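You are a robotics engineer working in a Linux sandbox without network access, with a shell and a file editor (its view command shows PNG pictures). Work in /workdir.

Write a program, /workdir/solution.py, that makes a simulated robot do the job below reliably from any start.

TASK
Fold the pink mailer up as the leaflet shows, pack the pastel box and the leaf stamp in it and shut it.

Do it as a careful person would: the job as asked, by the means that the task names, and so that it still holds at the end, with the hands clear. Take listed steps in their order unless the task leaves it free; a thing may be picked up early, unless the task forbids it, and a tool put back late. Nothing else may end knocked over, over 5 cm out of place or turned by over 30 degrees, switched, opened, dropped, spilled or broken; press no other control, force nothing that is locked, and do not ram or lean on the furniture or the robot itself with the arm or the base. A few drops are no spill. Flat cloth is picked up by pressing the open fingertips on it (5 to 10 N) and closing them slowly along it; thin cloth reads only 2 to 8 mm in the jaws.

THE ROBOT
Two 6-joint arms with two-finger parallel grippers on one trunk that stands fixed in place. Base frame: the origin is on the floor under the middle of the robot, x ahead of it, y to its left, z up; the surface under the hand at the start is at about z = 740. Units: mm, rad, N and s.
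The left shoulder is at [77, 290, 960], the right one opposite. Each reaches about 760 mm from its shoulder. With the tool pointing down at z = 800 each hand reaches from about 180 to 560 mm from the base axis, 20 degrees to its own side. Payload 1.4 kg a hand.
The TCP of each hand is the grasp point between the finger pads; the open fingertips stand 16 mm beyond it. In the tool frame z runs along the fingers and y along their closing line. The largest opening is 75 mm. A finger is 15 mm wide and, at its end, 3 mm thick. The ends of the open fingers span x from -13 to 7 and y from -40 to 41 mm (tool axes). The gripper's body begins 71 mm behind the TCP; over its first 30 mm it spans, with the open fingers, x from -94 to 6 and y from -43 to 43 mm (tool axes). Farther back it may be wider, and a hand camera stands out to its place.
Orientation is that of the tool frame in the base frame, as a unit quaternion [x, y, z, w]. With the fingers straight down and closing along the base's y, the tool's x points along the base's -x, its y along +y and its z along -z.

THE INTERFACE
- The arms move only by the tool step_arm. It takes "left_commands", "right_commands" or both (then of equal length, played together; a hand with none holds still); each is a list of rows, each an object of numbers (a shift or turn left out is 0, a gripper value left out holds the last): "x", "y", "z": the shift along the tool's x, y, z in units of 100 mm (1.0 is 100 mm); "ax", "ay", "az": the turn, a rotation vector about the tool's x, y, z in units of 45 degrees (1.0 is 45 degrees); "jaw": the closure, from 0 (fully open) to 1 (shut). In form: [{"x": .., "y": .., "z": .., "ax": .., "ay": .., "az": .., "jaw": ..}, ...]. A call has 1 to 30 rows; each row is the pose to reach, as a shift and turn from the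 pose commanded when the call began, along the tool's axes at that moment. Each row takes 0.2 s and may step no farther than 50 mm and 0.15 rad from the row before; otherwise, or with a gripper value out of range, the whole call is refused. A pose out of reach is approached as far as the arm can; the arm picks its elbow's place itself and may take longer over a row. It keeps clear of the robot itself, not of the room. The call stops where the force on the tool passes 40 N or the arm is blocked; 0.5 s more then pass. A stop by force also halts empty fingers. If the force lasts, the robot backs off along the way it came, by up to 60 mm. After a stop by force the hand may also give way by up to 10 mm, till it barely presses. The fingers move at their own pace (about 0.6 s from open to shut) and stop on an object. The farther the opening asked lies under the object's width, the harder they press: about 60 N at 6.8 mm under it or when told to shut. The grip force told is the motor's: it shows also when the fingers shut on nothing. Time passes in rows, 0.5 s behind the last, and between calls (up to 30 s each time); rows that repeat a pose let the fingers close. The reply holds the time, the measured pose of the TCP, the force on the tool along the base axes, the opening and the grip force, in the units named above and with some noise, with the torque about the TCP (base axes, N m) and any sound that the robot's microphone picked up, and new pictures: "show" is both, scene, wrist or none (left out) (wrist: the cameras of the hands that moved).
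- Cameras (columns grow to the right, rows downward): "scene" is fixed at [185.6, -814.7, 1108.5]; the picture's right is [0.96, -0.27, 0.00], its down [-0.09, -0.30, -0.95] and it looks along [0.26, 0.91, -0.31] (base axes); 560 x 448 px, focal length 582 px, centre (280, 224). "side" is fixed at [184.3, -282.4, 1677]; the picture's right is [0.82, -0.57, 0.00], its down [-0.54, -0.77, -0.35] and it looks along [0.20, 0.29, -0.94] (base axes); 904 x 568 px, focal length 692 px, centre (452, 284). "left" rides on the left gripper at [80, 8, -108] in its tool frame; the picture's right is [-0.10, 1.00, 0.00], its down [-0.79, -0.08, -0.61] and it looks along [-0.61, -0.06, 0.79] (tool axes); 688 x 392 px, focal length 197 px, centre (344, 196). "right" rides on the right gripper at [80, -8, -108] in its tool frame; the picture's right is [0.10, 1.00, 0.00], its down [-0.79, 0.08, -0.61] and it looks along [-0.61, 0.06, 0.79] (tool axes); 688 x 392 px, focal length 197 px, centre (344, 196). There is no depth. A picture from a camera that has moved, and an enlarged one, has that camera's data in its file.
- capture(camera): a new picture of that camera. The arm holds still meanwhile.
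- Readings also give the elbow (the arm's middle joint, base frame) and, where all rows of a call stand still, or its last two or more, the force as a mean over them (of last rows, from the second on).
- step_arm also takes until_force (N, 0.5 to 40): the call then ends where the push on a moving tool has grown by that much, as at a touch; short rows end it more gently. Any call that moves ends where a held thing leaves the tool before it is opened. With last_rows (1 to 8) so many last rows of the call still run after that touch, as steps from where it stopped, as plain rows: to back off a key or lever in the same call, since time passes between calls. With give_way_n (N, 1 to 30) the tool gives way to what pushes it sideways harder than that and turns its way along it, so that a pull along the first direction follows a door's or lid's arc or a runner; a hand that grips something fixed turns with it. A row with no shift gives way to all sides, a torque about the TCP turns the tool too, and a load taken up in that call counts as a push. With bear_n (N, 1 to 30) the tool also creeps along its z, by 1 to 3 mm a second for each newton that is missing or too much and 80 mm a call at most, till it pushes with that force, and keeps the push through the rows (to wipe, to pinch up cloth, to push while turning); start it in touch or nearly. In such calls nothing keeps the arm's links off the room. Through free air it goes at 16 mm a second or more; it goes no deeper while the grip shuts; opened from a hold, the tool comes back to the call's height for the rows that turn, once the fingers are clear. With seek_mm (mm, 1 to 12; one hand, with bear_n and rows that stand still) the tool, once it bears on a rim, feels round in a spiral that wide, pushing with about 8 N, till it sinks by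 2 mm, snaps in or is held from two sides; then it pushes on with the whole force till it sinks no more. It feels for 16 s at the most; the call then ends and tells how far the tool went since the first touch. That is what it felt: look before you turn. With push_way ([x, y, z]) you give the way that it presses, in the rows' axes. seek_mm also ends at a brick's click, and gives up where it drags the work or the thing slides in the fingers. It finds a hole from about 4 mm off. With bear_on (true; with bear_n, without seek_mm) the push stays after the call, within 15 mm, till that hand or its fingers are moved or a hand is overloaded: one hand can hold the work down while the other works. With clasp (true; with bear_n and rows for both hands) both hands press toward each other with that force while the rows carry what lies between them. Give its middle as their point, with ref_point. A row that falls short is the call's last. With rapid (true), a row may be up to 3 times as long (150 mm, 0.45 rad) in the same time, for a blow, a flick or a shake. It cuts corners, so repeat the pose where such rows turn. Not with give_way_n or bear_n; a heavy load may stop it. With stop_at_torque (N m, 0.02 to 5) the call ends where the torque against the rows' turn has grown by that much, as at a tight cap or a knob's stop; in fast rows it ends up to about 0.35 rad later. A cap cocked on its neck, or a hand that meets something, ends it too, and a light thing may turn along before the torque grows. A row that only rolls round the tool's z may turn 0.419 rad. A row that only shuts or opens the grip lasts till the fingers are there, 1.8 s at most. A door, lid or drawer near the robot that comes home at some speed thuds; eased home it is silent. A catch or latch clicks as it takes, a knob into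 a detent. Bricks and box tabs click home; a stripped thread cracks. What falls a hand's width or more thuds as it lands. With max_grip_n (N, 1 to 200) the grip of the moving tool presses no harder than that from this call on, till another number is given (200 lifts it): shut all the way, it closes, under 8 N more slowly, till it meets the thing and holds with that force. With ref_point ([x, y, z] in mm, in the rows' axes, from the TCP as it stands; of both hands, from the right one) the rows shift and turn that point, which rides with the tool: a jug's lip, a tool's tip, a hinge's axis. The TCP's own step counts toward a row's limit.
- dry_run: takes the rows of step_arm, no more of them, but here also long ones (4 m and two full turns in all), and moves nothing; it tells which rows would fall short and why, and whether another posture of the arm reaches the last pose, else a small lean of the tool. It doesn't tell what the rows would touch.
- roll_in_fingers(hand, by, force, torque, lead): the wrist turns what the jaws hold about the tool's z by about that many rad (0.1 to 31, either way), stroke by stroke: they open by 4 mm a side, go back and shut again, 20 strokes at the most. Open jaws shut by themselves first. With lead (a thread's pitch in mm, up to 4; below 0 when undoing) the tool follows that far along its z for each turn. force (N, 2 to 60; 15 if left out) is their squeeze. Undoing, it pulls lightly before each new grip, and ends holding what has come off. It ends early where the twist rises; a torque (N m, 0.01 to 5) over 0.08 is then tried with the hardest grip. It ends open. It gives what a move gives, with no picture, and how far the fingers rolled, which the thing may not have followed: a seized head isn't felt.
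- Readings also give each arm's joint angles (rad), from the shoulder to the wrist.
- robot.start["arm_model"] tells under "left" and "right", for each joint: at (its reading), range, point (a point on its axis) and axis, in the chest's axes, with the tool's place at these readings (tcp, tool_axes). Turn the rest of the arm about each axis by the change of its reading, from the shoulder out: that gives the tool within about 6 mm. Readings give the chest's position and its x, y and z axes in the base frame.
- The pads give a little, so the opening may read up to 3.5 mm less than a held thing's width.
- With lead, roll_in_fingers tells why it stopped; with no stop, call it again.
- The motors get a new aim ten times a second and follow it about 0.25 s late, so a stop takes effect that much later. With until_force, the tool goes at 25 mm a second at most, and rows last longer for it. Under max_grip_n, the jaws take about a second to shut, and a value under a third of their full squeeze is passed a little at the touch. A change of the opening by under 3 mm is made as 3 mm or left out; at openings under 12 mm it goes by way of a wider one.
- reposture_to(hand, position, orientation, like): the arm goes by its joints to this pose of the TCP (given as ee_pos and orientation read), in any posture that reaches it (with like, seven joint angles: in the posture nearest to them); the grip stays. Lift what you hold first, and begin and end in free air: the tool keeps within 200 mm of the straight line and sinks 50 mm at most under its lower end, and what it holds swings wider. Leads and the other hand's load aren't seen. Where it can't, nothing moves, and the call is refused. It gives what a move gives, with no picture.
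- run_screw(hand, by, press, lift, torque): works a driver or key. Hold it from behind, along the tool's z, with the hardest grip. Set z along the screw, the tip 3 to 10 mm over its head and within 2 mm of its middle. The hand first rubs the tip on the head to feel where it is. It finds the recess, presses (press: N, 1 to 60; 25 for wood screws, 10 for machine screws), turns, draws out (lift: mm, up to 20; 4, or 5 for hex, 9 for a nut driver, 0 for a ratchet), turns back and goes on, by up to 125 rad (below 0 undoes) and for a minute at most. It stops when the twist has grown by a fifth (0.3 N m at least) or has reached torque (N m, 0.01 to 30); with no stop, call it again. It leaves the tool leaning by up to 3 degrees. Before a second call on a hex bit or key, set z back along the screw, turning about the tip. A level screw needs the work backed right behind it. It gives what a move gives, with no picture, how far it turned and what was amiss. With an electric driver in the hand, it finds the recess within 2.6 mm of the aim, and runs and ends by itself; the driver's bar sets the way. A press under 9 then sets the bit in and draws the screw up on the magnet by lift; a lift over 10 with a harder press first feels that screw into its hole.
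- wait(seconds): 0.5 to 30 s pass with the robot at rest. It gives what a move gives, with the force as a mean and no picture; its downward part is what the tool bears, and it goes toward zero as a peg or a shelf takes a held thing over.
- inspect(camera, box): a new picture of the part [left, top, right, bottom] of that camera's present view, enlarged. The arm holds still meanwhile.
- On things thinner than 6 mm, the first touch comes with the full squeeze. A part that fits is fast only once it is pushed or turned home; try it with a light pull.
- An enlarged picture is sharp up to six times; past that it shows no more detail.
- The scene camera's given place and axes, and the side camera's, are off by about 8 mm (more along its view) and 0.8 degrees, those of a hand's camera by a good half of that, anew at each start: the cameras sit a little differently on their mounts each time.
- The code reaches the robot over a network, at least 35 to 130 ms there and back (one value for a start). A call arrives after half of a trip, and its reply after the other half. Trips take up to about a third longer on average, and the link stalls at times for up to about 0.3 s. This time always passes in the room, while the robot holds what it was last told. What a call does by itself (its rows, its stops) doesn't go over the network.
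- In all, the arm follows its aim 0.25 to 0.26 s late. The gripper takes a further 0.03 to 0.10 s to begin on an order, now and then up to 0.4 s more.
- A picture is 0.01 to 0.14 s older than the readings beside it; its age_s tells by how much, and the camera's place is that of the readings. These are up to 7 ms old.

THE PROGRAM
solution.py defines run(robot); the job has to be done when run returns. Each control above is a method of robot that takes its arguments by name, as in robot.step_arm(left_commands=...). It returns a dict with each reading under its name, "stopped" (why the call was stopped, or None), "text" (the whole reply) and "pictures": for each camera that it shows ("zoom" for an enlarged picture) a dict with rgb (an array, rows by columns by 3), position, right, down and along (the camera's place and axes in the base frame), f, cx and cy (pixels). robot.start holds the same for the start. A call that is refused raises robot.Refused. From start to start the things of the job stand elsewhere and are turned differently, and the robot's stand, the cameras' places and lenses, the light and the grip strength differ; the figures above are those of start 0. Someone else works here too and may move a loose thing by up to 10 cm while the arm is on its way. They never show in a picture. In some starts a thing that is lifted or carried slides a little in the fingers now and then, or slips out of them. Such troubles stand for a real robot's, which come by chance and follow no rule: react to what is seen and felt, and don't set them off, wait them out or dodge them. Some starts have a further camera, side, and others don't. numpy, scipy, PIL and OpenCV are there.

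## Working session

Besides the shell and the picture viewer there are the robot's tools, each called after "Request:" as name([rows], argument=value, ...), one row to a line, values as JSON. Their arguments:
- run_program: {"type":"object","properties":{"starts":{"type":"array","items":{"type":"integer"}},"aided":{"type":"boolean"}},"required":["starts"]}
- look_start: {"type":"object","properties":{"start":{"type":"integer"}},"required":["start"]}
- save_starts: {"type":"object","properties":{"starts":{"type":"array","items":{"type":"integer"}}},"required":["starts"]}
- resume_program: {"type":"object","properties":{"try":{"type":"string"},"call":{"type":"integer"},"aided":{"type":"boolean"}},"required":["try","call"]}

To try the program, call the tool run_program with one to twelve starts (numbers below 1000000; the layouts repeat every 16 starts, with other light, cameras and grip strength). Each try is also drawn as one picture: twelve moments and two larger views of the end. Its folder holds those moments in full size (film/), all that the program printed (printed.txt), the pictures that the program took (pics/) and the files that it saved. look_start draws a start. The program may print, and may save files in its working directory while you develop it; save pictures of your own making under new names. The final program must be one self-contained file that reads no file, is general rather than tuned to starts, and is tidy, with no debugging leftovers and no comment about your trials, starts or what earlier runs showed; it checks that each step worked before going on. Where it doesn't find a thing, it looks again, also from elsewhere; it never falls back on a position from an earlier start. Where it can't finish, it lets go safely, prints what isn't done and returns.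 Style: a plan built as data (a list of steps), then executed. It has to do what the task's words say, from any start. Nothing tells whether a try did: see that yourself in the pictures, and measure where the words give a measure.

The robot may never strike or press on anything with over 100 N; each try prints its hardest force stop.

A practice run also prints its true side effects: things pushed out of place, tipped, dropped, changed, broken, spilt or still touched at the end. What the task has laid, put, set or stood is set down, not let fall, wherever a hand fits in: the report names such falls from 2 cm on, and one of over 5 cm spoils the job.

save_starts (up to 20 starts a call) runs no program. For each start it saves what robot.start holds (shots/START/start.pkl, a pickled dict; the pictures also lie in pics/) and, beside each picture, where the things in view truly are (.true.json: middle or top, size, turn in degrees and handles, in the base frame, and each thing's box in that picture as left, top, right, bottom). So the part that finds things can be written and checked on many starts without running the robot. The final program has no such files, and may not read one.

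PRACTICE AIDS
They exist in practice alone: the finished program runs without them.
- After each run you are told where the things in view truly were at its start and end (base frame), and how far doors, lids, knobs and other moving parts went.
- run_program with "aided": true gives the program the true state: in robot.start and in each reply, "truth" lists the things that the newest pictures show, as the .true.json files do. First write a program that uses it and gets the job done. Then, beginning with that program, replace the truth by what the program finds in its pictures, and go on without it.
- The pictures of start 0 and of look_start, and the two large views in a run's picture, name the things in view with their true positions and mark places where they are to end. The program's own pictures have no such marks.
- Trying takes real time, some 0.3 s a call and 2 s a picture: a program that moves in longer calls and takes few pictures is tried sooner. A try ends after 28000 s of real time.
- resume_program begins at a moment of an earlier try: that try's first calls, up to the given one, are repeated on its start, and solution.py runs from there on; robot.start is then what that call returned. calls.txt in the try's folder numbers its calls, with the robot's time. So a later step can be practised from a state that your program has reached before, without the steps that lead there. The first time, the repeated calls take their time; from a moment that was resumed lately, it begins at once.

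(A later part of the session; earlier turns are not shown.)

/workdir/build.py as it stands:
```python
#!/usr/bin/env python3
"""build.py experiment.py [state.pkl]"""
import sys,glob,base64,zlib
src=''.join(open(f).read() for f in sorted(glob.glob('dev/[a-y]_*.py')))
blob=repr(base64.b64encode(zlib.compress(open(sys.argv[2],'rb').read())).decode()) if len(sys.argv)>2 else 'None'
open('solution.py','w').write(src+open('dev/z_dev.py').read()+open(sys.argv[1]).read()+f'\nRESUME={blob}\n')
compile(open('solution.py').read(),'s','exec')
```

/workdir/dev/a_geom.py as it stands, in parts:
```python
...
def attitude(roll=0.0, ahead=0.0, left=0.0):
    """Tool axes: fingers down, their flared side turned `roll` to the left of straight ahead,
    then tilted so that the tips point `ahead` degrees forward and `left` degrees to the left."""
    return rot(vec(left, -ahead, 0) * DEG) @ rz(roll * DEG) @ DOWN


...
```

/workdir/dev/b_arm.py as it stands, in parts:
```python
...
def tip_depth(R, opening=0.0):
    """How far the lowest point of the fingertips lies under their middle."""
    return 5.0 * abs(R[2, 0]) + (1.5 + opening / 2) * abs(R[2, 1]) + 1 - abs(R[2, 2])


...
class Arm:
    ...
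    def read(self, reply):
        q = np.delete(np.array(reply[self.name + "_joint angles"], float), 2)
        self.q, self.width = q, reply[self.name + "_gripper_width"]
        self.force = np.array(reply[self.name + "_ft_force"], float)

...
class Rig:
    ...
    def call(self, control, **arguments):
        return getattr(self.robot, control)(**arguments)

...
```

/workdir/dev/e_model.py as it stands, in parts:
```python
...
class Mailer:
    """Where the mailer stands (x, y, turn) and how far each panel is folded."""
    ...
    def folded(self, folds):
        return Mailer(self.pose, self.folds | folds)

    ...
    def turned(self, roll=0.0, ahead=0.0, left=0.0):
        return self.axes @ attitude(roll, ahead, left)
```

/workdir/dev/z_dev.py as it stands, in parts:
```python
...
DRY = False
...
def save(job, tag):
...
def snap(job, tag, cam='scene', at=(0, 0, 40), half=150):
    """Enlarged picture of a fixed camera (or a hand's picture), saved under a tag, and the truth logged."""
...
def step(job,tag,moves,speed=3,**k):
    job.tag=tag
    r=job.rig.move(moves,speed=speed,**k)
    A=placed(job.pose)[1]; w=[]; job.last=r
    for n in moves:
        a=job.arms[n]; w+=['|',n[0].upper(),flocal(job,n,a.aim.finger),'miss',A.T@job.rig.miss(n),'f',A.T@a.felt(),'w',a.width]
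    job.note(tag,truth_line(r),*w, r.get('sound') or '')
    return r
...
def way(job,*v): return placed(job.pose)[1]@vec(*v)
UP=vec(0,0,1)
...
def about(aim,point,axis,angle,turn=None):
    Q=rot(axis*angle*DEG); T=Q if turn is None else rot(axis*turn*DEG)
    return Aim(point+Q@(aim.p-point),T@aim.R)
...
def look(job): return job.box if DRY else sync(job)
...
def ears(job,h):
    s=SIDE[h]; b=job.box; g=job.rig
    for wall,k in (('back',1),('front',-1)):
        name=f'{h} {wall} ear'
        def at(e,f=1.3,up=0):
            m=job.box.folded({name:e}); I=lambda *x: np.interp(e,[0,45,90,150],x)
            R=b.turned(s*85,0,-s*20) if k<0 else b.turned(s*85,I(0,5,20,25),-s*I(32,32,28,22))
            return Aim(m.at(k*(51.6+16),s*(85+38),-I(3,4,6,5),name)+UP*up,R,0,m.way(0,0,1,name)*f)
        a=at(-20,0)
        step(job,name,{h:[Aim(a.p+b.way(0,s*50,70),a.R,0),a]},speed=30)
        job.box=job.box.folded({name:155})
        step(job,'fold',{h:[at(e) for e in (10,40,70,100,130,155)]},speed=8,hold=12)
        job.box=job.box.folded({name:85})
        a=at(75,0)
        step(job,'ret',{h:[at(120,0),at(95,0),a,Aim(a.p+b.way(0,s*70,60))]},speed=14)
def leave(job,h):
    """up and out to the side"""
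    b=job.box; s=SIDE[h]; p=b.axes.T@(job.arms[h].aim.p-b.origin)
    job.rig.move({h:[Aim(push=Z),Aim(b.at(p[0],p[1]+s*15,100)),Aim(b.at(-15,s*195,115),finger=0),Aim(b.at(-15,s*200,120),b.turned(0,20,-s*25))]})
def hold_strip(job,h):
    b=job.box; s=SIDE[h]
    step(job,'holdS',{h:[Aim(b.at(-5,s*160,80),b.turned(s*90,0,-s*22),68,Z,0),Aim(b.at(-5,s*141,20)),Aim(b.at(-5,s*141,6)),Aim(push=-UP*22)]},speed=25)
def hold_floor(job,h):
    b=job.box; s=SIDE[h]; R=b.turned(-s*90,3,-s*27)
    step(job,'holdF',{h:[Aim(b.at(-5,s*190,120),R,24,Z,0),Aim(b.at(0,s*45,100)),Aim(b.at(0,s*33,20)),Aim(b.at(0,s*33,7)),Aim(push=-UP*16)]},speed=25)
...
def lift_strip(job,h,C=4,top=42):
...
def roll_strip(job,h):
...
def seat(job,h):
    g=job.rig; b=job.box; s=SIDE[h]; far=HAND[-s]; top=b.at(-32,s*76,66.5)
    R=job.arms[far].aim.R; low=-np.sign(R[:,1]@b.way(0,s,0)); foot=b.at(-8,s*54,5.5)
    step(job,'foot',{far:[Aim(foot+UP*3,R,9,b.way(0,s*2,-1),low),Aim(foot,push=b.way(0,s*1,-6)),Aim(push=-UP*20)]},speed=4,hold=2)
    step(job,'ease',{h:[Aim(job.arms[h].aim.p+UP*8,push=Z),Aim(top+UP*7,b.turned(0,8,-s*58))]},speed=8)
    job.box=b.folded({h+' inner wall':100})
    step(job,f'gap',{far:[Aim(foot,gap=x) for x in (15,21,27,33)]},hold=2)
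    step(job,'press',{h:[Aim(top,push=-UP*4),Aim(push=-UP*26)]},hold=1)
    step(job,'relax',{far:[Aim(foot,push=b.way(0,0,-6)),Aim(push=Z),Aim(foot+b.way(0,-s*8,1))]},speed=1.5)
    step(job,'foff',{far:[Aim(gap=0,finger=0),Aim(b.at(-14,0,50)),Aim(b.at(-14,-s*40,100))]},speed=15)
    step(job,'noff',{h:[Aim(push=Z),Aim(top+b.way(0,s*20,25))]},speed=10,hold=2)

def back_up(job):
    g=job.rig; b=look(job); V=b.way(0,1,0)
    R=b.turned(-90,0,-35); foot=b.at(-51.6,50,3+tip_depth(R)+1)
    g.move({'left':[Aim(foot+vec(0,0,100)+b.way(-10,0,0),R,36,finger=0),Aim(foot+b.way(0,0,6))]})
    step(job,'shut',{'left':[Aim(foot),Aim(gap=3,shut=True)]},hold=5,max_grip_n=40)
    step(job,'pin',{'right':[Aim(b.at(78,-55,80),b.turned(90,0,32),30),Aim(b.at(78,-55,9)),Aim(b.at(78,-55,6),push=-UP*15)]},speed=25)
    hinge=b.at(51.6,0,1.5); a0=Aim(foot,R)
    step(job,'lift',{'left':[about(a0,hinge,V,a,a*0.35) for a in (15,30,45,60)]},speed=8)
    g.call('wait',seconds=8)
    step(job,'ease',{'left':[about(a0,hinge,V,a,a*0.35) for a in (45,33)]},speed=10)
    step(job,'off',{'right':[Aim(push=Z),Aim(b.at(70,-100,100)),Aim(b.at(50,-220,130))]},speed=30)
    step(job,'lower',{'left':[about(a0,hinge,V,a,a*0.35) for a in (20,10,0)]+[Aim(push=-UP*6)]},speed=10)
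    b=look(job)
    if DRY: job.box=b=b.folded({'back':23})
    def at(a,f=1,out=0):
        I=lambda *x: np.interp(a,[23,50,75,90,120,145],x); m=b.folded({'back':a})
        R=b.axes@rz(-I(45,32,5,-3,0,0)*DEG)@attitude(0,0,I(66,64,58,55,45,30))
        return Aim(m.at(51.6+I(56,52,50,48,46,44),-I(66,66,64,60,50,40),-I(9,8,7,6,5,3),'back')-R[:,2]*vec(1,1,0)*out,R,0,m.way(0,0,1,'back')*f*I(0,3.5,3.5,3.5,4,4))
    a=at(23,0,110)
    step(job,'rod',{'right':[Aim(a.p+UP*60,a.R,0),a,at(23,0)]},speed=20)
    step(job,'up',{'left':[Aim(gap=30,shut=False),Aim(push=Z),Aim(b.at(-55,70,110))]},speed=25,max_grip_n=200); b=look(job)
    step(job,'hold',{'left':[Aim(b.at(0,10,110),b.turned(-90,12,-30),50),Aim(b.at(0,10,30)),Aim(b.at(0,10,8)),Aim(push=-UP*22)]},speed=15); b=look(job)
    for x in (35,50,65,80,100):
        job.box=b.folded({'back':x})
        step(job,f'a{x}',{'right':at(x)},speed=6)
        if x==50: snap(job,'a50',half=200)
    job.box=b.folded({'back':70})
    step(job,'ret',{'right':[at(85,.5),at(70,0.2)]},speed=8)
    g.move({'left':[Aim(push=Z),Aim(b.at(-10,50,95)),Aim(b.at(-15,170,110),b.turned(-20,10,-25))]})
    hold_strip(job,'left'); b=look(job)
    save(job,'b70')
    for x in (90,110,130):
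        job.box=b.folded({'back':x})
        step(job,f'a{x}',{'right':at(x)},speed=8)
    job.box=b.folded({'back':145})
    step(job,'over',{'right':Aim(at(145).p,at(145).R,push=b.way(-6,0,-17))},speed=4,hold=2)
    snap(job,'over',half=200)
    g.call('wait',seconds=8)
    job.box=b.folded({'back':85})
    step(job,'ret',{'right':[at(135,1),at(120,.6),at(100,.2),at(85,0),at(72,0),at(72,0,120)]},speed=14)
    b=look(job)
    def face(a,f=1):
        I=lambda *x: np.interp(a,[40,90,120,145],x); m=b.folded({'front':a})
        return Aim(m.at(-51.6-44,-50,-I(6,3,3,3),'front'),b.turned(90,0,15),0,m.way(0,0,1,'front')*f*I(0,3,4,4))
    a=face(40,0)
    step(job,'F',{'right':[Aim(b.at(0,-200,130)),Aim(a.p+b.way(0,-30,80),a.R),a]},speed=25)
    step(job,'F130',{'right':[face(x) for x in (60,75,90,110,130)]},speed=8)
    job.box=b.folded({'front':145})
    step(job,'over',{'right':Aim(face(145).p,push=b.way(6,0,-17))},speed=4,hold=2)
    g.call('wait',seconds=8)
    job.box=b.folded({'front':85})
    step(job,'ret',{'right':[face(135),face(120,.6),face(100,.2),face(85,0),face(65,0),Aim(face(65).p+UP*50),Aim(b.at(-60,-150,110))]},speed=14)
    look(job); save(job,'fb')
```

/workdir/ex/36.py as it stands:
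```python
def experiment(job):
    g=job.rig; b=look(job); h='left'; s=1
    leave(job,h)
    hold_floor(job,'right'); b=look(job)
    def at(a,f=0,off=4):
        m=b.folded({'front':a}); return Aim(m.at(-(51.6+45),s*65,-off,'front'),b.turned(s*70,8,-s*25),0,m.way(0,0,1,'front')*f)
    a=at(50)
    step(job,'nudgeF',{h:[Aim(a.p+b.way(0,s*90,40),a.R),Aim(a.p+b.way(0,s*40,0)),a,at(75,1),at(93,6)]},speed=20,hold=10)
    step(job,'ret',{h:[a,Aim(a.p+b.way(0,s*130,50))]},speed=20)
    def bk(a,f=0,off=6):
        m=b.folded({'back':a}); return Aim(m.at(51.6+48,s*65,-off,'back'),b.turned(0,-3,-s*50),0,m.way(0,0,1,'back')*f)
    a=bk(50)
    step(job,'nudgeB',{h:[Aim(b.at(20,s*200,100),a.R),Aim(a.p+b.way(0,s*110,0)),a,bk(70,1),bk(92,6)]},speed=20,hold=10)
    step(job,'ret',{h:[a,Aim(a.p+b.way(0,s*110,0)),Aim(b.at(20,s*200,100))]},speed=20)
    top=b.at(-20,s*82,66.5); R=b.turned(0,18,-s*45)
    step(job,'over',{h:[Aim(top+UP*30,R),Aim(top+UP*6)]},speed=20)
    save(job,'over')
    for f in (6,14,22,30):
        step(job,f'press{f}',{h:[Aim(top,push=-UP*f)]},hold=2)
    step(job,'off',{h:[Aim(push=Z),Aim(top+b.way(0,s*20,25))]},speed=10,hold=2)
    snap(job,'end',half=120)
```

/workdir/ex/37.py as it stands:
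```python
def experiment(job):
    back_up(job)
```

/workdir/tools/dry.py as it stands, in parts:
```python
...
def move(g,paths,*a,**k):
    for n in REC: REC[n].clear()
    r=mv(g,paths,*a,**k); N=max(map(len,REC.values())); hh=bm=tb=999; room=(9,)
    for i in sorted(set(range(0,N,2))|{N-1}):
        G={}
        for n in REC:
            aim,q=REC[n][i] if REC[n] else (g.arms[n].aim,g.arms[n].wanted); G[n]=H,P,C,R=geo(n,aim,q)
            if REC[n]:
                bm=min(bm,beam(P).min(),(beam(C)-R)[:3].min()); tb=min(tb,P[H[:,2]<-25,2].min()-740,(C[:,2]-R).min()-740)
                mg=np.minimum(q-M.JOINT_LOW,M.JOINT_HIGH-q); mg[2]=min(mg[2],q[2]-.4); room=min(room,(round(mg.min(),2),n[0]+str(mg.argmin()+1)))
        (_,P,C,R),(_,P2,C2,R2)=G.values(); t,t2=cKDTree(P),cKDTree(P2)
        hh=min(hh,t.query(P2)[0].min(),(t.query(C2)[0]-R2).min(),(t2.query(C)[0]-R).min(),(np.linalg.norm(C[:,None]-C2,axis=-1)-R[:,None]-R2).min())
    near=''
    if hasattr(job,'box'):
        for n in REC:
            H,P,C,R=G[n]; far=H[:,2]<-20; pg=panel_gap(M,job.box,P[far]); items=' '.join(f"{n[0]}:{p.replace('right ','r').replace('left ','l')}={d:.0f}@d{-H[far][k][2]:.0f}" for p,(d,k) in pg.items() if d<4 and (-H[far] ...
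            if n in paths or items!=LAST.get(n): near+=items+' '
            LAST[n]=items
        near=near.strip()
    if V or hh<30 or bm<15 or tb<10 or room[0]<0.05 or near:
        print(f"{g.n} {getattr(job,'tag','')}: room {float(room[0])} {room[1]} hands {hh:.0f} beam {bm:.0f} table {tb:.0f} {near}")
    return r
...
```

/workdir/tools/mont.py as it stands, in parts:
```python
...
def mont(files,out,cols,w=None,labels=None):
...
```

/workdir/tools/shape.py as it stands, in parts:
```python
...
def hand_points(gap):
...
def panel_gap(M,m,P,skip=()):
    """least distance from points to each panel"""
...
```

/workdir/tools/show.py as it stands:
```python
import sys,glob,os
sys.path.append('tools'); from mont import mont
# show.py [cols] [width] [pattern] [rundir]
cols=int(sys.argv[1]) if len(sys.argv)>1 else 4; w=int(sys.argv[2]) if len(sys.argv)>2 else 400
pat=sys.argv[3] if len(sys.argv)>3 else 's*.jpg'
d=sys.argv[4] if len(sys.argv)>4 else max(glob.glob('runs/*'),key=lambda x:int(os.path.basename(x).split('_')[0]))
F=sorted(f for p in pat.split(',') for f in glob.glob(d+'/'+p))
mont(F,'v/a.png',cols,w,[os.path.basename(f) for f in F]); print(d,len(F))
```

```bash
cd /workdir && cat > tools/opt.py <<'E'
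"""offline attitude search. from opt import *"""
import sys,types,glob,itertools,numpy as np
sys.path.append('/workdir/tools'); from shape import *
M=types.ModuleType('sol'); sys.modules['sol']=M
exec(''.join(open(f).read() for f in sorted(glob.glob('/workdir/dev/[a-y]_*.py'))),M.__dict__)
globals().update({k:v for k,v in M.__dict__.items() if not k.startswith('__')})
np.set_printoptions(precision=1,suppress=True,linewidth=200)
ARM={n:M.Arm(n) for n in M.SIDE}
def clear(m,h,p,R,gap=0,skip=(),dmin=15):
    H=hand_points(gap); H=H[H[:,2]<-dmin]; P=p+H@R.T
    pg=panel_gap(M,m,P,skip); out={k:(d,-H[i][2]) for k,(d,i) in pg.items()}
    i=P[:,2].argmin(); out['table']=(P[i,2]-740,-H[i][2])
    return out
def score(m,h,p,R,gap=0,skip=(),dmin=15):
    room=ARM[h].room(p,R)
    if room<0.1: return -9,room,None
    c=clear(m,h,p,R,gap,skip,dmin); k=min(c,key=lambda k:c[k][0]/min(1,c[k][1]/60))
    return c[k][0]/min(1,c[k][1]/60),room,(k,round(c[k][0]),int(c[k][1]))
def search(m,h,p,make,grid,n=5,**k):
    res=[(score(m,h,p,make(*a),**k),a) for a in itertools.product(*grid)]
    res.sort(key=lambda x:-x[0][0])
    for (s,room,w),a in res[:n]: print('  ',a,round(s,1),round(room,2),w)
E
cat > /tmp/t.py <<'E'
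import sys; sys.path.append('/workdir/tools'); from opt import *
for a,r,v,off in ((23,56,-70,9),(23,50,-72,8),(40,50,-72,8),(55,48,-70,7),(70,48,-70,6),(85,48,-70,6)):
    m=Mailer((390,-25,0),{'front':81,'back':a}); print(a,r)
    search(m,'right',m.at(51.6+r,v,-off,'back'),lambda y,l,ro:rz(-y*DEG)@attitude(ro,0,l),[range(-20,61,10),range(45,76,7),range(-45,46,15)],skip=('right back ear','back'),n=4)
E
python3 /tmp/t.py
```

```text
23 56
   (60, 45, -15) 17.7 0.39 ('right wing', 5, 18)
   (50, 45, -30) 13.8 0.3 ('right inner wall', 14, 87)
   (60, 52, -15) 13.4 0.38 ('right inner wall', 13, 87)
   (60, 45, -30) 12.7 0.12 ('right inner wall', 13, 87)
23 50
   (60, 45, 0) 26.1 0.65 ('right wing', 8, 18)
   (50, 45, -15) 25.8 0.56 ('right wing', 8, 18)
   (60, 45, -15) 24.2 0.39 ('right inner wall', 24, 87)
   (60, 52, 0) 21.3 0.64 ('front', 21, 137)
40 50
   (60, 45, -15) 25.9 0.39 ('lid', 8, 18)
   (60, 45, -30) 25.3 0.12 ('right inner wall', 25, 87)
   (60, 52, -15) 25.0 0.37 ('right inner wall', 25, 87)
   (50, 45, -30) 23.7 0.3 ('right wing', 7, 18)
55 48
   (60, 45, -30) 22.2 0.11 ('lid', 7, 18)
   (60, 52, -15) 21.6 0.36 ('right wing', 8, 21)
   (60, 59, -15) 21.3 0.35 ('right inner wall', 21, 87)
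   (50, 59, -15) 20.9 0.49 ('right wing', 7, 21)
70 48
   (60, 59, -15) 21.6 0.34 ('right wing', 6, 18)
   (60, 66, 0) 17.4 0.21 ('right wing', 6, 21)
   (50, 59, -15) 16.5 0.48 ('right wing', 5, 18)
   (50, 66, -15) 16.3 0.28 ('right inner wall', 16, 87)
85 48
   (-20, 59, -30) 21.1 0.19 ('right wing', 6, 18)
   (-20, 52, -30) 16.2 0.31 ('right wing', 5, 18)
   (-20, 59, -15) 15.6 0.18 ('right wing', 5, 18)
   (60, 66, -15) 14.8 0.13 ('right wing', 5, 21)
```

```bash
cd /workdir && cat > /tmp/t.py <<'E'
import sys; sys.path.append('/workdir/tools'); from opt import *
for a,r,v,off in ((52,158,-45,9),(70,158,-45,6),(85,150,-45,6),(100,120,-45,6),(112,70,-45,6),(122,46,-45,5),(145,44,-45,3)):
    m=Mailer((390,-25,0),{'front':65,'back':a}); print(a,r)
    search(m,'right',m.at(51.6+r,v,-off,'back'),lambda ah,l,ro:attitude(ro,ah,l),[range(-20,21,10),range(15,76,10),range(-30,31,15)],n=5,dmin=20)
E
python3 /tmp/t.py
```

```text
52 158
   (0, 75, 0) -1.0 0.24 ('lid', -1, 30)
   (10, 65, -30) -1.0 0.45 ('tuck', -1, 30)
   (20, 25, -30) -1.8 0.9 ('tuck', -1, 36)
   (0, 75, -15) -1.8 0.24 ('tuck', -1, 30)
   (20, 75, -15) -1.8 0.37 ('right wing', -1, 42)
70 158
   (-10, 75, -15) 1.7 0.21 ('lid', 1, 21)
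   (10, 65, -30) 0.5 0.46 ('lid', 0, 30)
   (0, 55, -15) -0.2 0.59 ('tuck', 0, 42)
   (10, 75, -15) -0.4 0.3 ('lid', 0, 21)
   (10, 65, -15) -0.4 0.46 ('tuck', 0, 30)
85 150
   (-10, 75, 0) 6.2 0.21 ('right wing', 3, 30)
   (-10, 65, 0) 6.0 0.38 ('lid', 2, 21)
   (-10, 55, 0) 5.9 0.42 ('lid', 2, 21)
   (-10, 45, 0) 5.7 0.32 ('lid', 2, 21)
   (-10, 35, 0) 5.6 0.2 ('tuck', 2, 21)
100 120
   (-20, 35, 15) 28.1 0.11 ('lid', 10, 21)
   (-20, 45, 15) 26.3 0.2 ('lid', 9, 21)
   (-20, 35, 0) 25.3 0.13 ('lid', 9, 21)
   (-20, 35, 30) 24.3 0.11 ('lid', 8, 21)
   (-20, 55, 15) 22.9 0.26 ('lid', 8, 21)
112 70
   (-20, 25, 15) 38.6 0.19 ('tuck', 39, 123)
   (-20, 25, 30) 38.1 0.19 ('lid', 13, 21)
   (-20, 35, 15) 36.4 0.3 ('lid', 13, 21)
   (-20, 35, 30) 36.2 0.3 ('lid', 13, 21)
   (-20, 45, 30) 33.4 0.38 ('lid', 12, 21)
122 46
   (-20, 15, 30) 46.5 0.1 ('lid', 16, 21)
   (-20, 15, 0) 46.4 0.13 ('lid', 16, 21)
   (-20, 15, 15) 45.8 0.11 ('tuck', 46, 123)
   (-20, 25, 30) 45.1 0.26 ('lid', 16, 21)
   (-20, 15, -15) 44.5 0.17 ('lid', 16, 21)
145 44
   (-20, 15, 30) 57.5 0.24 ('back', 20, 21)
   (-20, 15, -30) 56.4 0.32 ('back', 20, 21)
   (-20, 15, 15) 56.3 0.24 ('back', 20, 21)
   (-20, 15, -15) 55.7 0.29 ('back', 20, 21)
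   (-20, 15, 0) 55.7 0.26 ('back', 20, 21)
```

```bash
cd /workdir && python3 - <<'E'
s=open('dev/z_dev.py').read(); s=s[:s.index('def back_up(job):')]
s+='''def back_up(job):
    g=job.rig; b=look(job); V=b.way(0,1,0)
    R=b.turned(-90,0,-35); foot=b.at(-51.6,50,3+tip_depth(R)+1)
    g.move({'left':[Aim(foot+vec(0,0,100)+b.way(-10,0,0),R,36,finger=0),Aim(foot+b.way(0,0,6))]})
    step(job,'shut',{'left':[Aim(foot),Aim(gap=3,shut=True)]},hold=5,max_grip_n=40)
    step(job,'pin',{'right':[Aim(b.at(85,-55,80),b.turned(90,-20,32),0),Aim(b.at(76,-50,11)),Aim(b.at(74,-50,6),push=-UP*16)]},speed=25)
    hinge=b.at(51.6,0,1.5); a0=Aim(foot,R)
    arc=lambda *A: [about(a0,hinge,V,a,a*0.2) for a in A]
    step(job,'lift',{'left':arc(15,30,45,60)},speed=10)
    step(job,'lift',{'left':arc(75,90,105)},speed=10)
    snap(job,'lift',half=220)
    g.call('wait',seconds=6)
    step(job,'ease',{'left':arc(90,75,62)},speed=10)
    step(job,'off',{'right':[Aim(push=Z),Aim(b.at(100,-110,90)),Aim(b.at(110,-220,120))]},speed=30)
    step(job,'lower',{'left':arc(45,30,15,0)+[Aim(push=-UP*8)]},speed=10)
    ax=b.at(-51.6,0,1.5)
    step(job,'lean',{'left':[about(a0,ax,V,a) for a in (20,35,44)]},speed=6,hold=12)
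    step(job,'back',{'left':about(a0,ax,V,-20)},speed=8)
    step(job,'up',{'left':[Aim(gap=36,shut=False),Aim(),Aim(push=Z),Aim(b.at(-85,75,100))]},speed=25,max_grip_n=200); b=look(job)
    if DRY: job.box=b=b.folded({'back':55,'front':65})
    g.move({'left':Aim(b.at(-30,190,120),b.turned(0,10,-25))})
    hold_strip(job,'left'); b=look(job)
    save(job,'b55')
    over_walls(job)
def over_walls(job):
    g=job.rig; b=job.box
    def at(a,f=1,out=0):
        I=lambda *x: np.interp(a,[45,70,85,100,112,122,145],x); m=b.folded({'back':a})
        return Aim(m.at(51.6+I(155,155,150,115,70,46,44),-45-out,-I(22,12,7,6,6,5,3),'back'),b.turned(0,I(8,0,-5,-5,0,0,0),I(66,62,58,52,46,42,30)),0,m.way(0,0,1,'back')*f*I(.5,1,1.2,1.6,2.5,4,4))
    a=at(45,0,120)
    step(job,'rod',{'right':[a,at(45,0)]},speed=20)
    for x in (58,70,85,100,112,122,132):
        job.box=b.folded({'back':x})
        step(job,f'a{x}',{'right':at(x)},speed=10)
    job.box=b.folded({'back':145})
    step(job,'over',{'right':Aim(at(145).p,at(145).R,push=b.way(-6,0,-17))},speed=4,hold=2)
    snap(job,'over',half=200)
    g.call('wait',seconds=8)
    job.box=b.folded({'back':85})
    def low(a,f,out=0):
        m=b.folded({'back':a}); return Aim(m.at(51.6+46,-45-out,-6,'back'),b.turned(0,-5,45),0,m.way(0,0,f,'back'))
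    step(job,'ret',{'right':[at(135,1),at(122,.6),low(100,1),low(85,0),low(68,0),low(68,0,130)]},speed=14)
    b=look(job)
    def face(a,f=1):
        I=lambda *x: np.interp(a,[40,90,120,145],x); m=b.folded({'front':a})
        return Aim(m.at(-51.6-44,-50,-I(6,3,3,3),'front'),b.turned(90,I(12,0,0,0),15),0,m.way(0,0,1,'front')*f*I(0,3,4,4))
    a=face(40,0)
    step(job,'F',{'right':[Aim(b.at(20,-200,130)),Aim(a.p+b.way(-10,-30,80),a.R),a]},speed=25)
    step(job,'F130',{'right':[face(x) for x in (60,75,90,110,130)]},speed=8)
    job.box=b.folded({'front':145})
    step(job,'over',{'right':Aim(face(145).p,push=b.way(6,0,-17))},speed=4,hold=2)
    g.call('wait',seconds=8)
    job.box=b.folded({'front':85})
    step(job,'ret',{'right':[face(135),face(120,.6),face(100,.2),face(85,0),face(65,0),Aim(face(65).p+UP*50),Aim(b.at(-60,-150,110))]},speed=14)
    look(job); save(job,'fb')
'''
open('dev/z_dev.py','w').write(s)
E
./build.py ex/37.py runs/034_start3/st_std_123.pkl && python3 tools/dry.py
```

```text
126 pin: room 0.07 r4 hands 90 beam 172 table 21 l:front=0@d21
128 lift: room 0.03 l4 hands 50 beam 222 table 113 
ile "<string>", line 1038, in experiment
  File "<string>", line 995, in back_up
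  File "<string>", line 826, in step
  File "/workdir/tools/dry.py", line 33, in move
    r=mv(g,paths,*a,**k); N=max(map(len,REC.values())); hh=bm=tb=999; room=(9,)
  File "<string>", line 293, in move
  File "/workdir/tools/dry.py", line 27, in command
    r=cmd(a,aim); REC[a.name].append((aim,a.wanted)); return r
  File "<string>", line 209, in command
sol.Trouble: the right hand cannot reach [ 485. -162.  838.]

off
```

```bash
cd /workdir && sed -i 's/about(a0,hinge,V,a,a\*0.2)/about(a0,hinge,V,a,a*0.12)/; s/Aim(b.at(85,-55,80),b.turned(90,-20,32),0),Aim(b.at(76,-50,11))/Aim(b.at(85,-70,70),b.turned(90,-5,36),0),Aim(b.at(76,-50,11),b.turned(90,-17,36))/; s/Aim(b.at(100,-110,90)),Aim(b.at(110,-220,120))/Aim(b.at(100,-110,70),b.turned(70,0,45)),Aim(b.at(110,-220,120),b.turned(0,8,55))/' dev/z_dev.py && ./build.py ex/37.py runs/034_start3/st_std_123.pkl && python3 tools/dry.py
```

```text
126 pin: room 0.33 r4 hands 90 beam 167 table 21 l:front=0@d21
140 a58: room 0.44 r5 hands 199 beam 274 table 96 r:lid=4@d36
dry ok 155
```

Request:
resume_program(try="034_start3", call=123, aided=true)

```text
start 3: the program ran to its end; ended at 596 s after 33 calls; force stops 0; side effects: swap box left side is still touched; picture: runs/055_start3/film.png
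truly, at the start (base frame, mm): pink mailer middle [375.0, -65.0, 741.0], turned -95.0 degrees; pastel box middle [371.0, 290.0, 749.0], turned -29.0 degrees; pink mailer inside top [379.0, -66.0, 743.0], turned -95.0 degrees; leaf stamp middle [412.0, -328.0, 749.0], turned -77.0 degrees; pink mailer right wall top middle [363.0, -218.0, 741.0], turned to -0.0 degrees (shut 90.0, open 0.0); pink mailer right outer wall middle [365.0, -184.0, 741.0], turned to -0.0 degrees (shut 90.0, open 0.0); pink mailer right inner wall middle [360.0, -251.0, 741.0], turned to -0.0 degrees (shut 90.0, open 0.0); pink mailer right front ear middle [286.0, -166.0, 741.0], turned to -0.0 degrees (shut 90.0, open 0.0); pink mailer left front ear middle [303.0, 48.0, 741.0], turned to -0.0 degrees (shut 90.0, open 0.0); pink mailer left inner wall middle [389.0, 120.0, 741.0], turned to -0.0 degrees (shut 90.0, open 0.0); pink mailer left wall top middle [387.0, 87.0, 741.0], turned to -0.0 degrees (shut 90.0, open 0.0); pink mailer left outer wall middle [384.0, 53.0, 741.0], turned to -0.0 degrees (shut 90.0, open 0.0); pink mailer right back ear middle [447.0, -179.0, 741.0], turned to 0.0 degrees (shut 90.0, open 0.0); pink mailer front wall middle [293.0, -59.0, 741.0], turned to 0.0 degrees (shut 90.0, open 0.0); pink mailer left back ear middle [463.0, 35.0, 741.0], turned to 0.0 degrees (shut 90.0, open 0.0); pink mailer back wall middle [457.0, -72.0, 741.0], turned to -0.0 degrees (shut 90.0, open 0.0)
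truly, at the end (base frame, mm): pink mailer middle [393.0, -27.0, 742.0], turned -91.0 degrees; pastel box middle [371.0, 290.0, 749.0], turned -29.0 degrees; pink mailer inside top [397.0, -27.0, 743.0], turned -91.0 degrees; leaf stamp middle [412.0, -328.0, 749.0], turned -77.0 degrees; pink mailer left wall top middle [395.0, 126.0, 741.0], turned to 1.6 degrees (shut 90.0, open 0.0); pink mailer left outer wall middle [395.0, 92.0, 741.0], turned to -0.2 degrees (shut 90.0, open 0.0); pink mailer left inner wall middle [396.0, 159.0, 742.0], turned to 0.2 degrees (shut 90.0, open 0.0); pink mailer left front ear middle [338.0, 81.0, 770.0], turned to -6.7 degrees (shut 90.0, open 0.0); pink mailer left back ear middle [457.0, 78.0, 770.0], turned to -22.3 degrees (shut 90.0, open 0.0); pink mailer right front ear middle [335.0, -133.0, 770.0], turned to -6.7 degrees (shut 90.0, open 0.0); pink mailer left lid wing middle [455.0, 71.0, 852.0], turned to 0.4 degrees (shut 90.0, open 0.0); pink mailer right lid wing middle [452.0, -127.0, 852.0], turned to 0.6 degrees (shut 90.0, open 0.0); pink mailer right wall top middle [390.0, -180.0, 742.0], turned to -0.0 degrees (shut 90.0, open 0.0); pink mailer right inner wall middle [390.0, -213.0, 742.0], turned to -0.0 degrees (shut 90.0, open 0.0); pink mailer right outer wall middle [391.0, -146.0, 742.0], turned to 0.0 degrees (shut 90.0, open 0.0); pink mailer front wall middle [339.0, -26.0, 772.0], turned to 85.8 degrees (shut 90.0, open 0.0)
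truly, parts that move: pink mailer right wall top turns from 90 (shut) to 0 (open) degrees: -0 at the start, -0 to -0 on the way, -0 at the end; pink mailer right outer wall turns from 90 (shut) to 0 (open) degrees: -0 at the start, -0 to 2.7 on the way, 0 at the end; pink mailer right inner wall turns from 90 (shut) to 0 (open) degrees: -0 at the start, -0 to -0 on the way, -0 at the end; pink mailer right front ear turns from 90 (shut) to 0 (open) degrees: -0 at the start, -19 to 0.3 on the way, -6.7 at the end; pink mailer left front ear turns from 90 (shut) to 0 (open) degrees: -0 at the start, -19 to -0 on the way, -6.7 at the end; pink mailer left inner wall turns from 90 (shut) to 0 (open) degrees: -0 at the start, -0 to 0.2 on the way, 0.2 at the end; pink mailer left wall top turns from 90 (shut) to 0 (open) degrees: -0 at the start, -0 to 1.6 on the way, 1.6 at the end; pink mailer left outer wall turns from 90 (shut) to 0 (open) degrees: -0 at the start, -0.2 to 2.4 on the way, -0.2 at the end
```

```bash
cd /workdir && ./lg && python3 tools/show.py 2 600
```

```text
[126] shut M389,-26 -1 F=89.7 | L [-50.6 49.3 7.7] miss [1. -0.7 0.6] f [-0.2 0.1 -0.4] w 2.2 
[127] pin M389,-26 -1 F=89.6 | R [76.1 -53.8 4.3] miss [2.1 -3.8 -1.7] f [-0.3 0.5 -15. ] w 0.0 
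[128] lift M408,-25,781 -2 t49 B=48.8 F=51.6 ro=2.7 | L [-10.8 50.3 85.4] miss [-15.6 0.3 -8.2] f [1.5 1.4 2. ] w 2.2 
[129] lift M442,-25,793 -2 t89 B=89.1 F=19.0 | L [59.2 49. 108.9] miss [-24.4 -1. 9.1] f [3.6 -0.4 -1.4] w 2.2 
[130] lift M442,-25,793 -2 t89 B=89.1 F=19.0 | L [59.2 49. 108.9] R [77.7 -52.7 4.8]
[132] ease M416,-24,786 -2 t59 B=58.5 F=39.8 | L [4.9 51.2 94.9] miss [-3.1 1.2 -0.3] f [0.4 -0.4 -1.1] w 2.2 
[133] off M418,-24,787 -1 t57 B=55.8 F=41.7 | R [110.1 -219.7 121. ] miss [0.1 0.3 1. ] f [0.2 -0.2 0.3] w 0.0 
[134] lower M390,-27 -1 B=43.5 F=89.4 | L [-49.2 49.9 6.5] miss [2.4 -0.1 -0.5] f [-0.3 0.1 -7.1] w 2.2 
[135] lean M392,-27,747 -2 t6 B=43.5 F=122.9 | L [-42.8 49.1 16. ] miss [4.9 -0.9 10.5] f [0.9 -0.9 -7.1] w 2.6 
[136] back M391,-26 -1 B=43.4 F=69.0 | L [-52.1 51. 6.9] miss [1.4 1. 0.2] f [-0.7 0.2 -7.7] w 2.2 
[137] up M391,-26 -1 B=43.4 F=64.0 | L [-84.5 75.8 100.9] miss [0.5 0.8 0.9] f [0.6 -1.3 -1.6] w 36.2 
[139] holdS M391,-26 -1 B=43.3 F=64.0 | L [-10.5 144.5 1.5] miss [-5.5 3.5 -4.5] f [0.1 0.2 -19.7] w 68.8 
[140] rod M391,-26 -1 B=44.9 F=63.9 | R [177.8 -46.3 91.2] miss [-0.1 -1.3 -3.3] f [-0.8 -0.2 0. ] w 0.0 
[141] a58 M391,-26,746 -1 t3 B=57.5 F=63.9 lo=2.4 | R [146. -43.9 120.8] miss [-3.2 1.1 -2.5] f [-0.5 -0.4 0.4] w 0.0 
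[142] a70 M391,-26,745 -1 t2 B=69.6 F=63.9 L=2.9 | R [111. -44.8 138.1] miss [-6.3 0.2 -4.5] f [0. 0. 0.7] w 0.0 
[143] a85 M391,-27 -1 B=84.2 F=63.8 L=4.1 | R [69.4 -44.6 148. ] miss [-3.8 0.4 -2.2] f [-0.6 -0.2 0.4] w 0.0 
[144] a100 M391,-27 -1 B=99.3 L=5.0 | R [37.2 -44.2 116.4] miss [-1.9 0.8 0.3] f [-1.4 0. -1. ] w 0.0 
[145] a112 M391,-27 -1 B=116.0 L=3.4 | R [26.2 -43.9 70.1] miss [-6.2 1.1 0.9] f [-1.7 -0.2 -1.4] w 0.0 
[146] a122 M391,-27 -1 B=131.6 | R [17.5 -44.1 47.3] miss [-15.2 0.9 3.3] f [-1. 1. -4.4] w 0.0 
[147] a132 M391,-27 -1 B=137.0 F=63.8 lbe=-2.7 | R [14.9 -44.4 43.6] miss [-10.7 0.6 4.8] f [-1.2 1.7 -6.4] w 0.0 
[148] over M391,-27 -1 B=144.6 F=63.8 lbe=-15.0 rbe=-14.9 | R [5.4 -46.3 34.1] miss [-12.8 -1.3 3.7] f [-4.2 1.4 -20.1] w 0.0 
[149] over M391,-27 -1 B=144.8 F=63.8 lbe=-15.6 rbe=-15.5 | L [-10.3 144.4 1.2] R [5.4 -46.3 34.1]
[151] ret M391,-27 -1 F=63.8 lbe=-22.4 rbe=-22.4 | R [77.4 -175. 43. ] miss [1.6 -0. 1.7] f [0.2 0.1 -0.2] w 0.0 
[152] F M391,-27 -1 B=90.8 F=63.8 lbe=-22.3 rbe=-22.3 | R [-90.3 -50.3 23.6] miss [-0.1 -0.3 -0.4] f [0.2 0.2 -0.1] w 0.0 
[153] F130 M391,-27 -1 B=88.2 F=126.8 lbe=-22.3 rbe=-22.3 | R [-25.1 -47.9 40.8] miss [1.6 2.1 2.7] f [2.8 -0.1 -3.3] w 0.0 
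[154] TEXT the right forearm leant on something, up to 15 N
[154] over M392,-27 -1 B=85.2 F=140.8 lbe=-22.3 lfe=-7.5 rbe=-22.3 rfe=-7.2 | R [-10.7 -44.7 35.7] miss [7.5 5.3 5.3] f [5. -0.5 -17.8] w 0.0 
[155] TEXT the right forearm leant on something, up to 14 N
[156] TEXT the right forearm leant on something, up to 12 N
[156] ret M393,-27 -1 F=85.8 lbe=-22.3 lfe=-6.7 rfe=-6.7 | R [-59.9 -150.8 110.7] miss [0.1 -0.8 0.7] f [0.1 0.3 -0.7] w 0.0 
runs/055_start3
runs/055_start3 2
```

View /workdir/runs/055_start3/film.png

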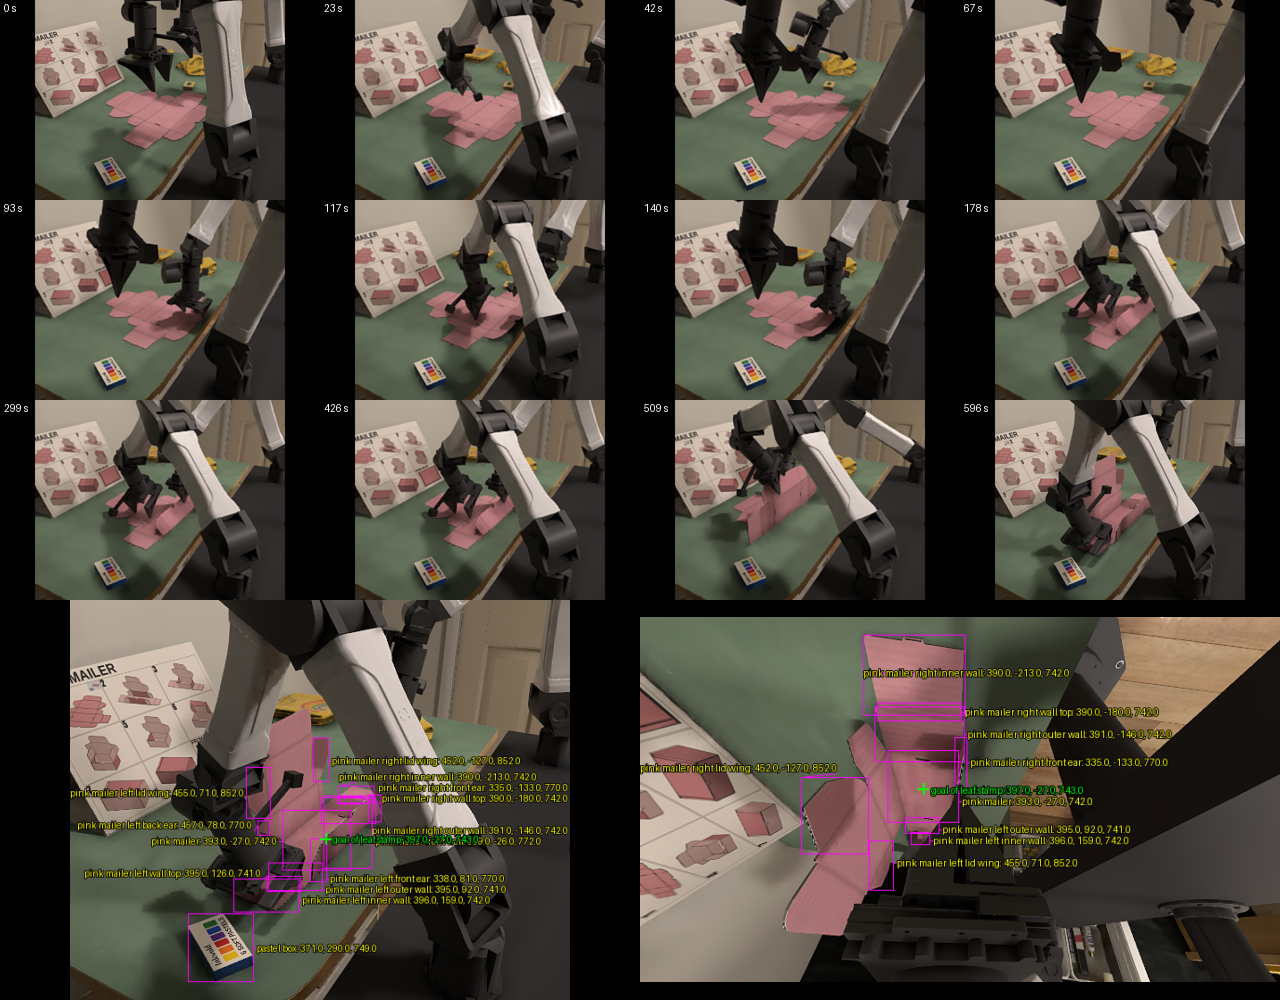

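```bash
cd /workdir && python3 tools/dry.py -v | tail -8; grep -rh "leant" runs/*/log.txt | sort | uniq -c | sort -rn | head
```

```text
146 a132: room 0.93 r5 hands 166 beam 158 table 55 
147 over: room 0.96 r5 hands 157 beam 150 table 50 
150 ret: room 0.52 r4 hands 159 beam 152 table 51 
151 F: room 0.36 r4 hands 99 beam 74 table 46 
152 F130: room 0.78 r3 hands 83 beam 85 table 51 
153 over: room 0.97 r4 hands 85 beam 165 table 55 
155 ret: room 0.84 r3 hands 83 beam 104 table 56 
dry ok 155
      1 [243] TEXT left hand out of reach, approached as far as the arm can: row 6 (row 6: the arm would meet the other arm; short by 4.0 mm and 0.017 rad) / the left forearm leant on something, up to 6 N
      1 [238] TEXT the left forearm leant on something, up to 5 N
      1 [237] TEXT the left forearm leant on something, up to 7 N
      1 [156] TEXT the right forearm leant on something, up to 12 N
      1 [155] TEXT the right forearm leant on something, up to 14 N
      1 [154] TEXT the right forearm leant on something, up to 15 N
```

```bash
cd /workdir && ls runs/055_start3/film/ && python3 - <<'E'
import sys,glob; sys.path.append('tools'); from mont import mont
F=sorted(glob.glob('runs/055_start3/film/*'))
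mont([F[5],F[7],'runs/055_start3/'+sorted(x for x in __import__('os').listdir('runs/055_start3') if x.endswith('.jpg'))[0],'runs/055_start3/'+sorted(x for x in __import__('os').listdir('runs/055_start3') if x.endswith('.jpg'))[1]],'v/a.png',2,600,['']*4)
E
```

```text
00_0s.png
01_23s.png
02_42s.png
03_67s.png
04_93s.png
05_117s.png
06_140s.png
07_178s.png
08_299s.png
09_426s.png
10_509s.png
11_596s.png
```

View /workdir/v/a.png

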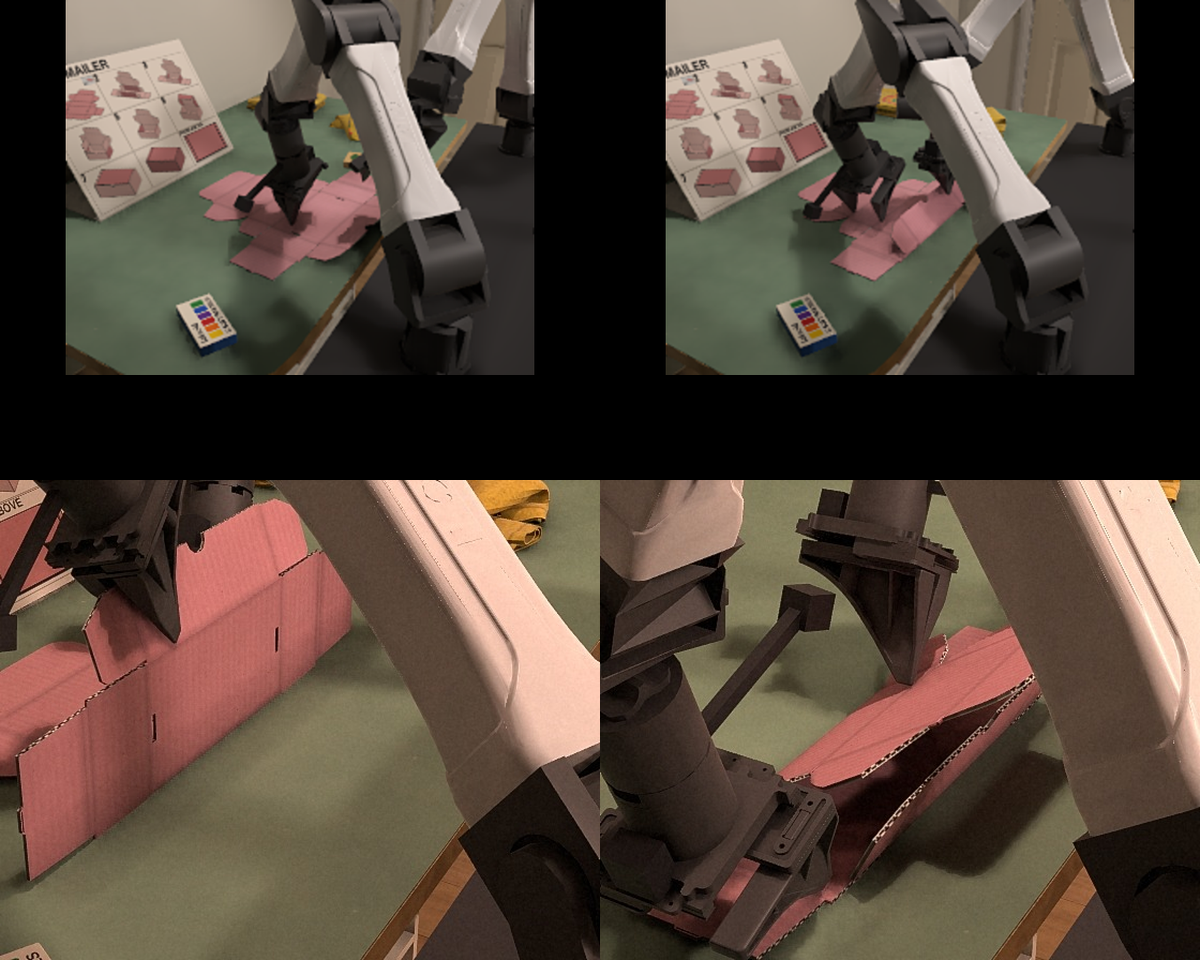

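```bash
cd /workdir && python3 - <<'E'
s=open('tools/dry.py').read()
s=s.replace("            if n in paths or items!=LAST.get(n)","            items+=' '.join(f' {n[0]}W:{p}={d-50:.0f}' for p,(d,k) in panel_gap(M,job.box,C[:3]).items() if d<60)\n            if n in paths or items!=LAST.get(n)")
open('tools/dry.py','w').write(s)
s=open('dev/z_dev.py').read()
s=s.replace("a=at(-20,0)\n        step(job,name","a=at(min(job.box.folds[name],0)-20,0)\n        step(job,name")
s=s.replace("b.turned(90,I(12,0,0,0),15)","b.turned(90,I(12,8,12,14),15)").replace("push=b.way(-6,0,-17)","push=b.way(-4,0,-13)")
s=s.replace("""    step(job,'noff',{h:[Aim(push=Z),Aim(top+b.way(0,s*20,25))]},speed=10,hold=2)
""","""    top=b.at(-20,s*82,66.5); R=b.turned(0,18,-s*45)
    step(job,'shift',{h:[Aim(push=Z),Aim(top+UP*7,R)]},speed=10)
    for f in (14,22,30):
        step(job,f'press{f}',{h:[Aim(top,push=-UP*f)]},hold=2)
    job.box=b.folded({h+' wall top':90,h+' inner wall':90})
    step(job,'noff',{h:[Aim(push=Z),Aim(top+b.way(0,s*20,25))]},speed=10,hold=2)
""")
s+='''def side_wall(job,h):
    g=job.rig; s=SIDE[h]; b=look(job)
    g.move({h:Aim(b.at(-15,s*220,120),b.turned(0,10,-s*25))})
    lift_strip(job,h); job.box=job.box.folded({h+' outer wall':14}); look(job)
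    roll_strip(job,h)
    leave(job,h); leave(job,HAND[-s]); look(job)
'''
open('dev/z_dev.py','w').write(s)
E
cat > ex/38.py <<'E'
def experiment(job):
    g=job.rig; b=look(job)
    if DRY: job.box=b.folded({'front':86,'back':90})
    ears(job,'right'); look(job)
    leave(job,'left'); hold_strip(job,'right'); look(job)
    ears(job,'left'); look(job)
    leave(job,'right'); hold_floor(job,'right'); look(job); save(job,'ears')
    side_wall(job,'left')
    hold_floor(job,'left'); look(job); save(job,'lwall')
    side_wall(job,'right')
    snap(job,'both',half=170); save(job,'walls')
E
./build.py ex/38.py runs/055_start3/st_fb_156.pkl && python3 tools/dry.py
```

```text
162 right front ear: room 0.38 r6 hands 174 beam 122 table 31 r:rfront ear=2@d36
163 fold: room 0.21 r6 hands 106 beam 129 table 32 r:rfront ear=-1@d36
170 fold: room 0.02 l6 hands 109 beam 136 table 22 
171 ret: room 0.03 l6 hands 124 beam 138 table 24 
172 left front ear: room 0.17 l6 hands 174 beam 125 table 31 l:lfront ear=2@d36
173 fold: room 0.04 l6 hands 105 beam 133 table 32 l:lfront ear=-1@d36
178 holdF: room 0.69 r6 hands 128 beam 97 table 27 rW:tuck=5
190 raise: room 0.63 l5 hands 49 beam 98 table 23 l:lwing=-1@d60
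191 raise: room 0.93 r3 hands 28 beam 96 table 27 r:lid=-1@d72 r:tuck=-1@d66
192 take: room 0.99 r3 hands 23 beam 93 table 70 r:lid=-1@d102 r:tuck=-1@d87
193 cap: room 0.82 l3 hands 28 beam 98 table 76 l:lwing=-1@d60 r:lid=-1@d102 r:tuck=-1@d87 r:linner wall=4@d21
194 w160: room 1.0 r3 hands 31 beam 95 table 34 r:lid=-1@d60 rW:lid=10  rW:tuck=9
195 foot: room 1.06 r3 hands 32 beam 99 table 20 r:back=2@d60 r:lid=-1@d84 rW:lid=9  rW:tuck=9
196 ease: room 0.65 l5 hands 32 beam 95 table 80 l:lwing=1@d66
197 gap: room 1.06 r3 hands 9 beam 98 table 20 r:back=2@d60 r:lid=-1@d102
198 press: room 0.65 l5 hands 8 beam 95 table 73 l:lwing=1@d66
199 relax: room 1.06 r3 hands 8 beam 98 table 20 r:back=2@d60 r:lid=-1@d102
200 foff: room 0.9 r3 hands 30 beam 93 table 30 r:tuck=0@d60
209 holdF: room 0.81 l4 hands 177 beam 103 table 27 lW:tuck=7
221 raise: room 0.59 r5 hands 49 beam 94 table 23 r:rwing=-1@d60
222 raise: room 1.03 l3 hands 28 beam 96 table 27 l:lid=-1@d72 l:tuck=-1@d66
223 take: room 1.13 l3 hands 23 beam 94 table 70 l:lid=-1@d102 l:tuck=-1@d87
224 cap: room 0.77 r3 hands 28 beam 95 table 76 l:lid=-1@d102 l:tuck=-1@d87 l:rinner wall=4@d21 r:rwing=-1@d60
225 w160: room 1.14 l3 hands 31 beam 95 table 34 l:lid=-1@d60
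226 foot: room 1.21 l3 hands 32 beam 99 table 20 l:back=2@d60 l:lid=-1@d84
227 ease: room 0.57 r5 hands 32 beam 90 table 80 r:rwing=1@d66
228 gap: room 1.22 l3 hands 9 beam 98 table 20 l:back=2@d60 l:lid=-1@d102
229 press: room 0.57 r5 hands 8 beam 90 table 73 r:rwing=1@d66
230 relax: room 1.22 l3 hands 8 beam 98 table 20 l:back=2@d60 l:lid=-1@d102
231 foff: room 1.0 l3 hands 30 beam 95 table 30 l:tuck=0@d60
dry ok 239
```

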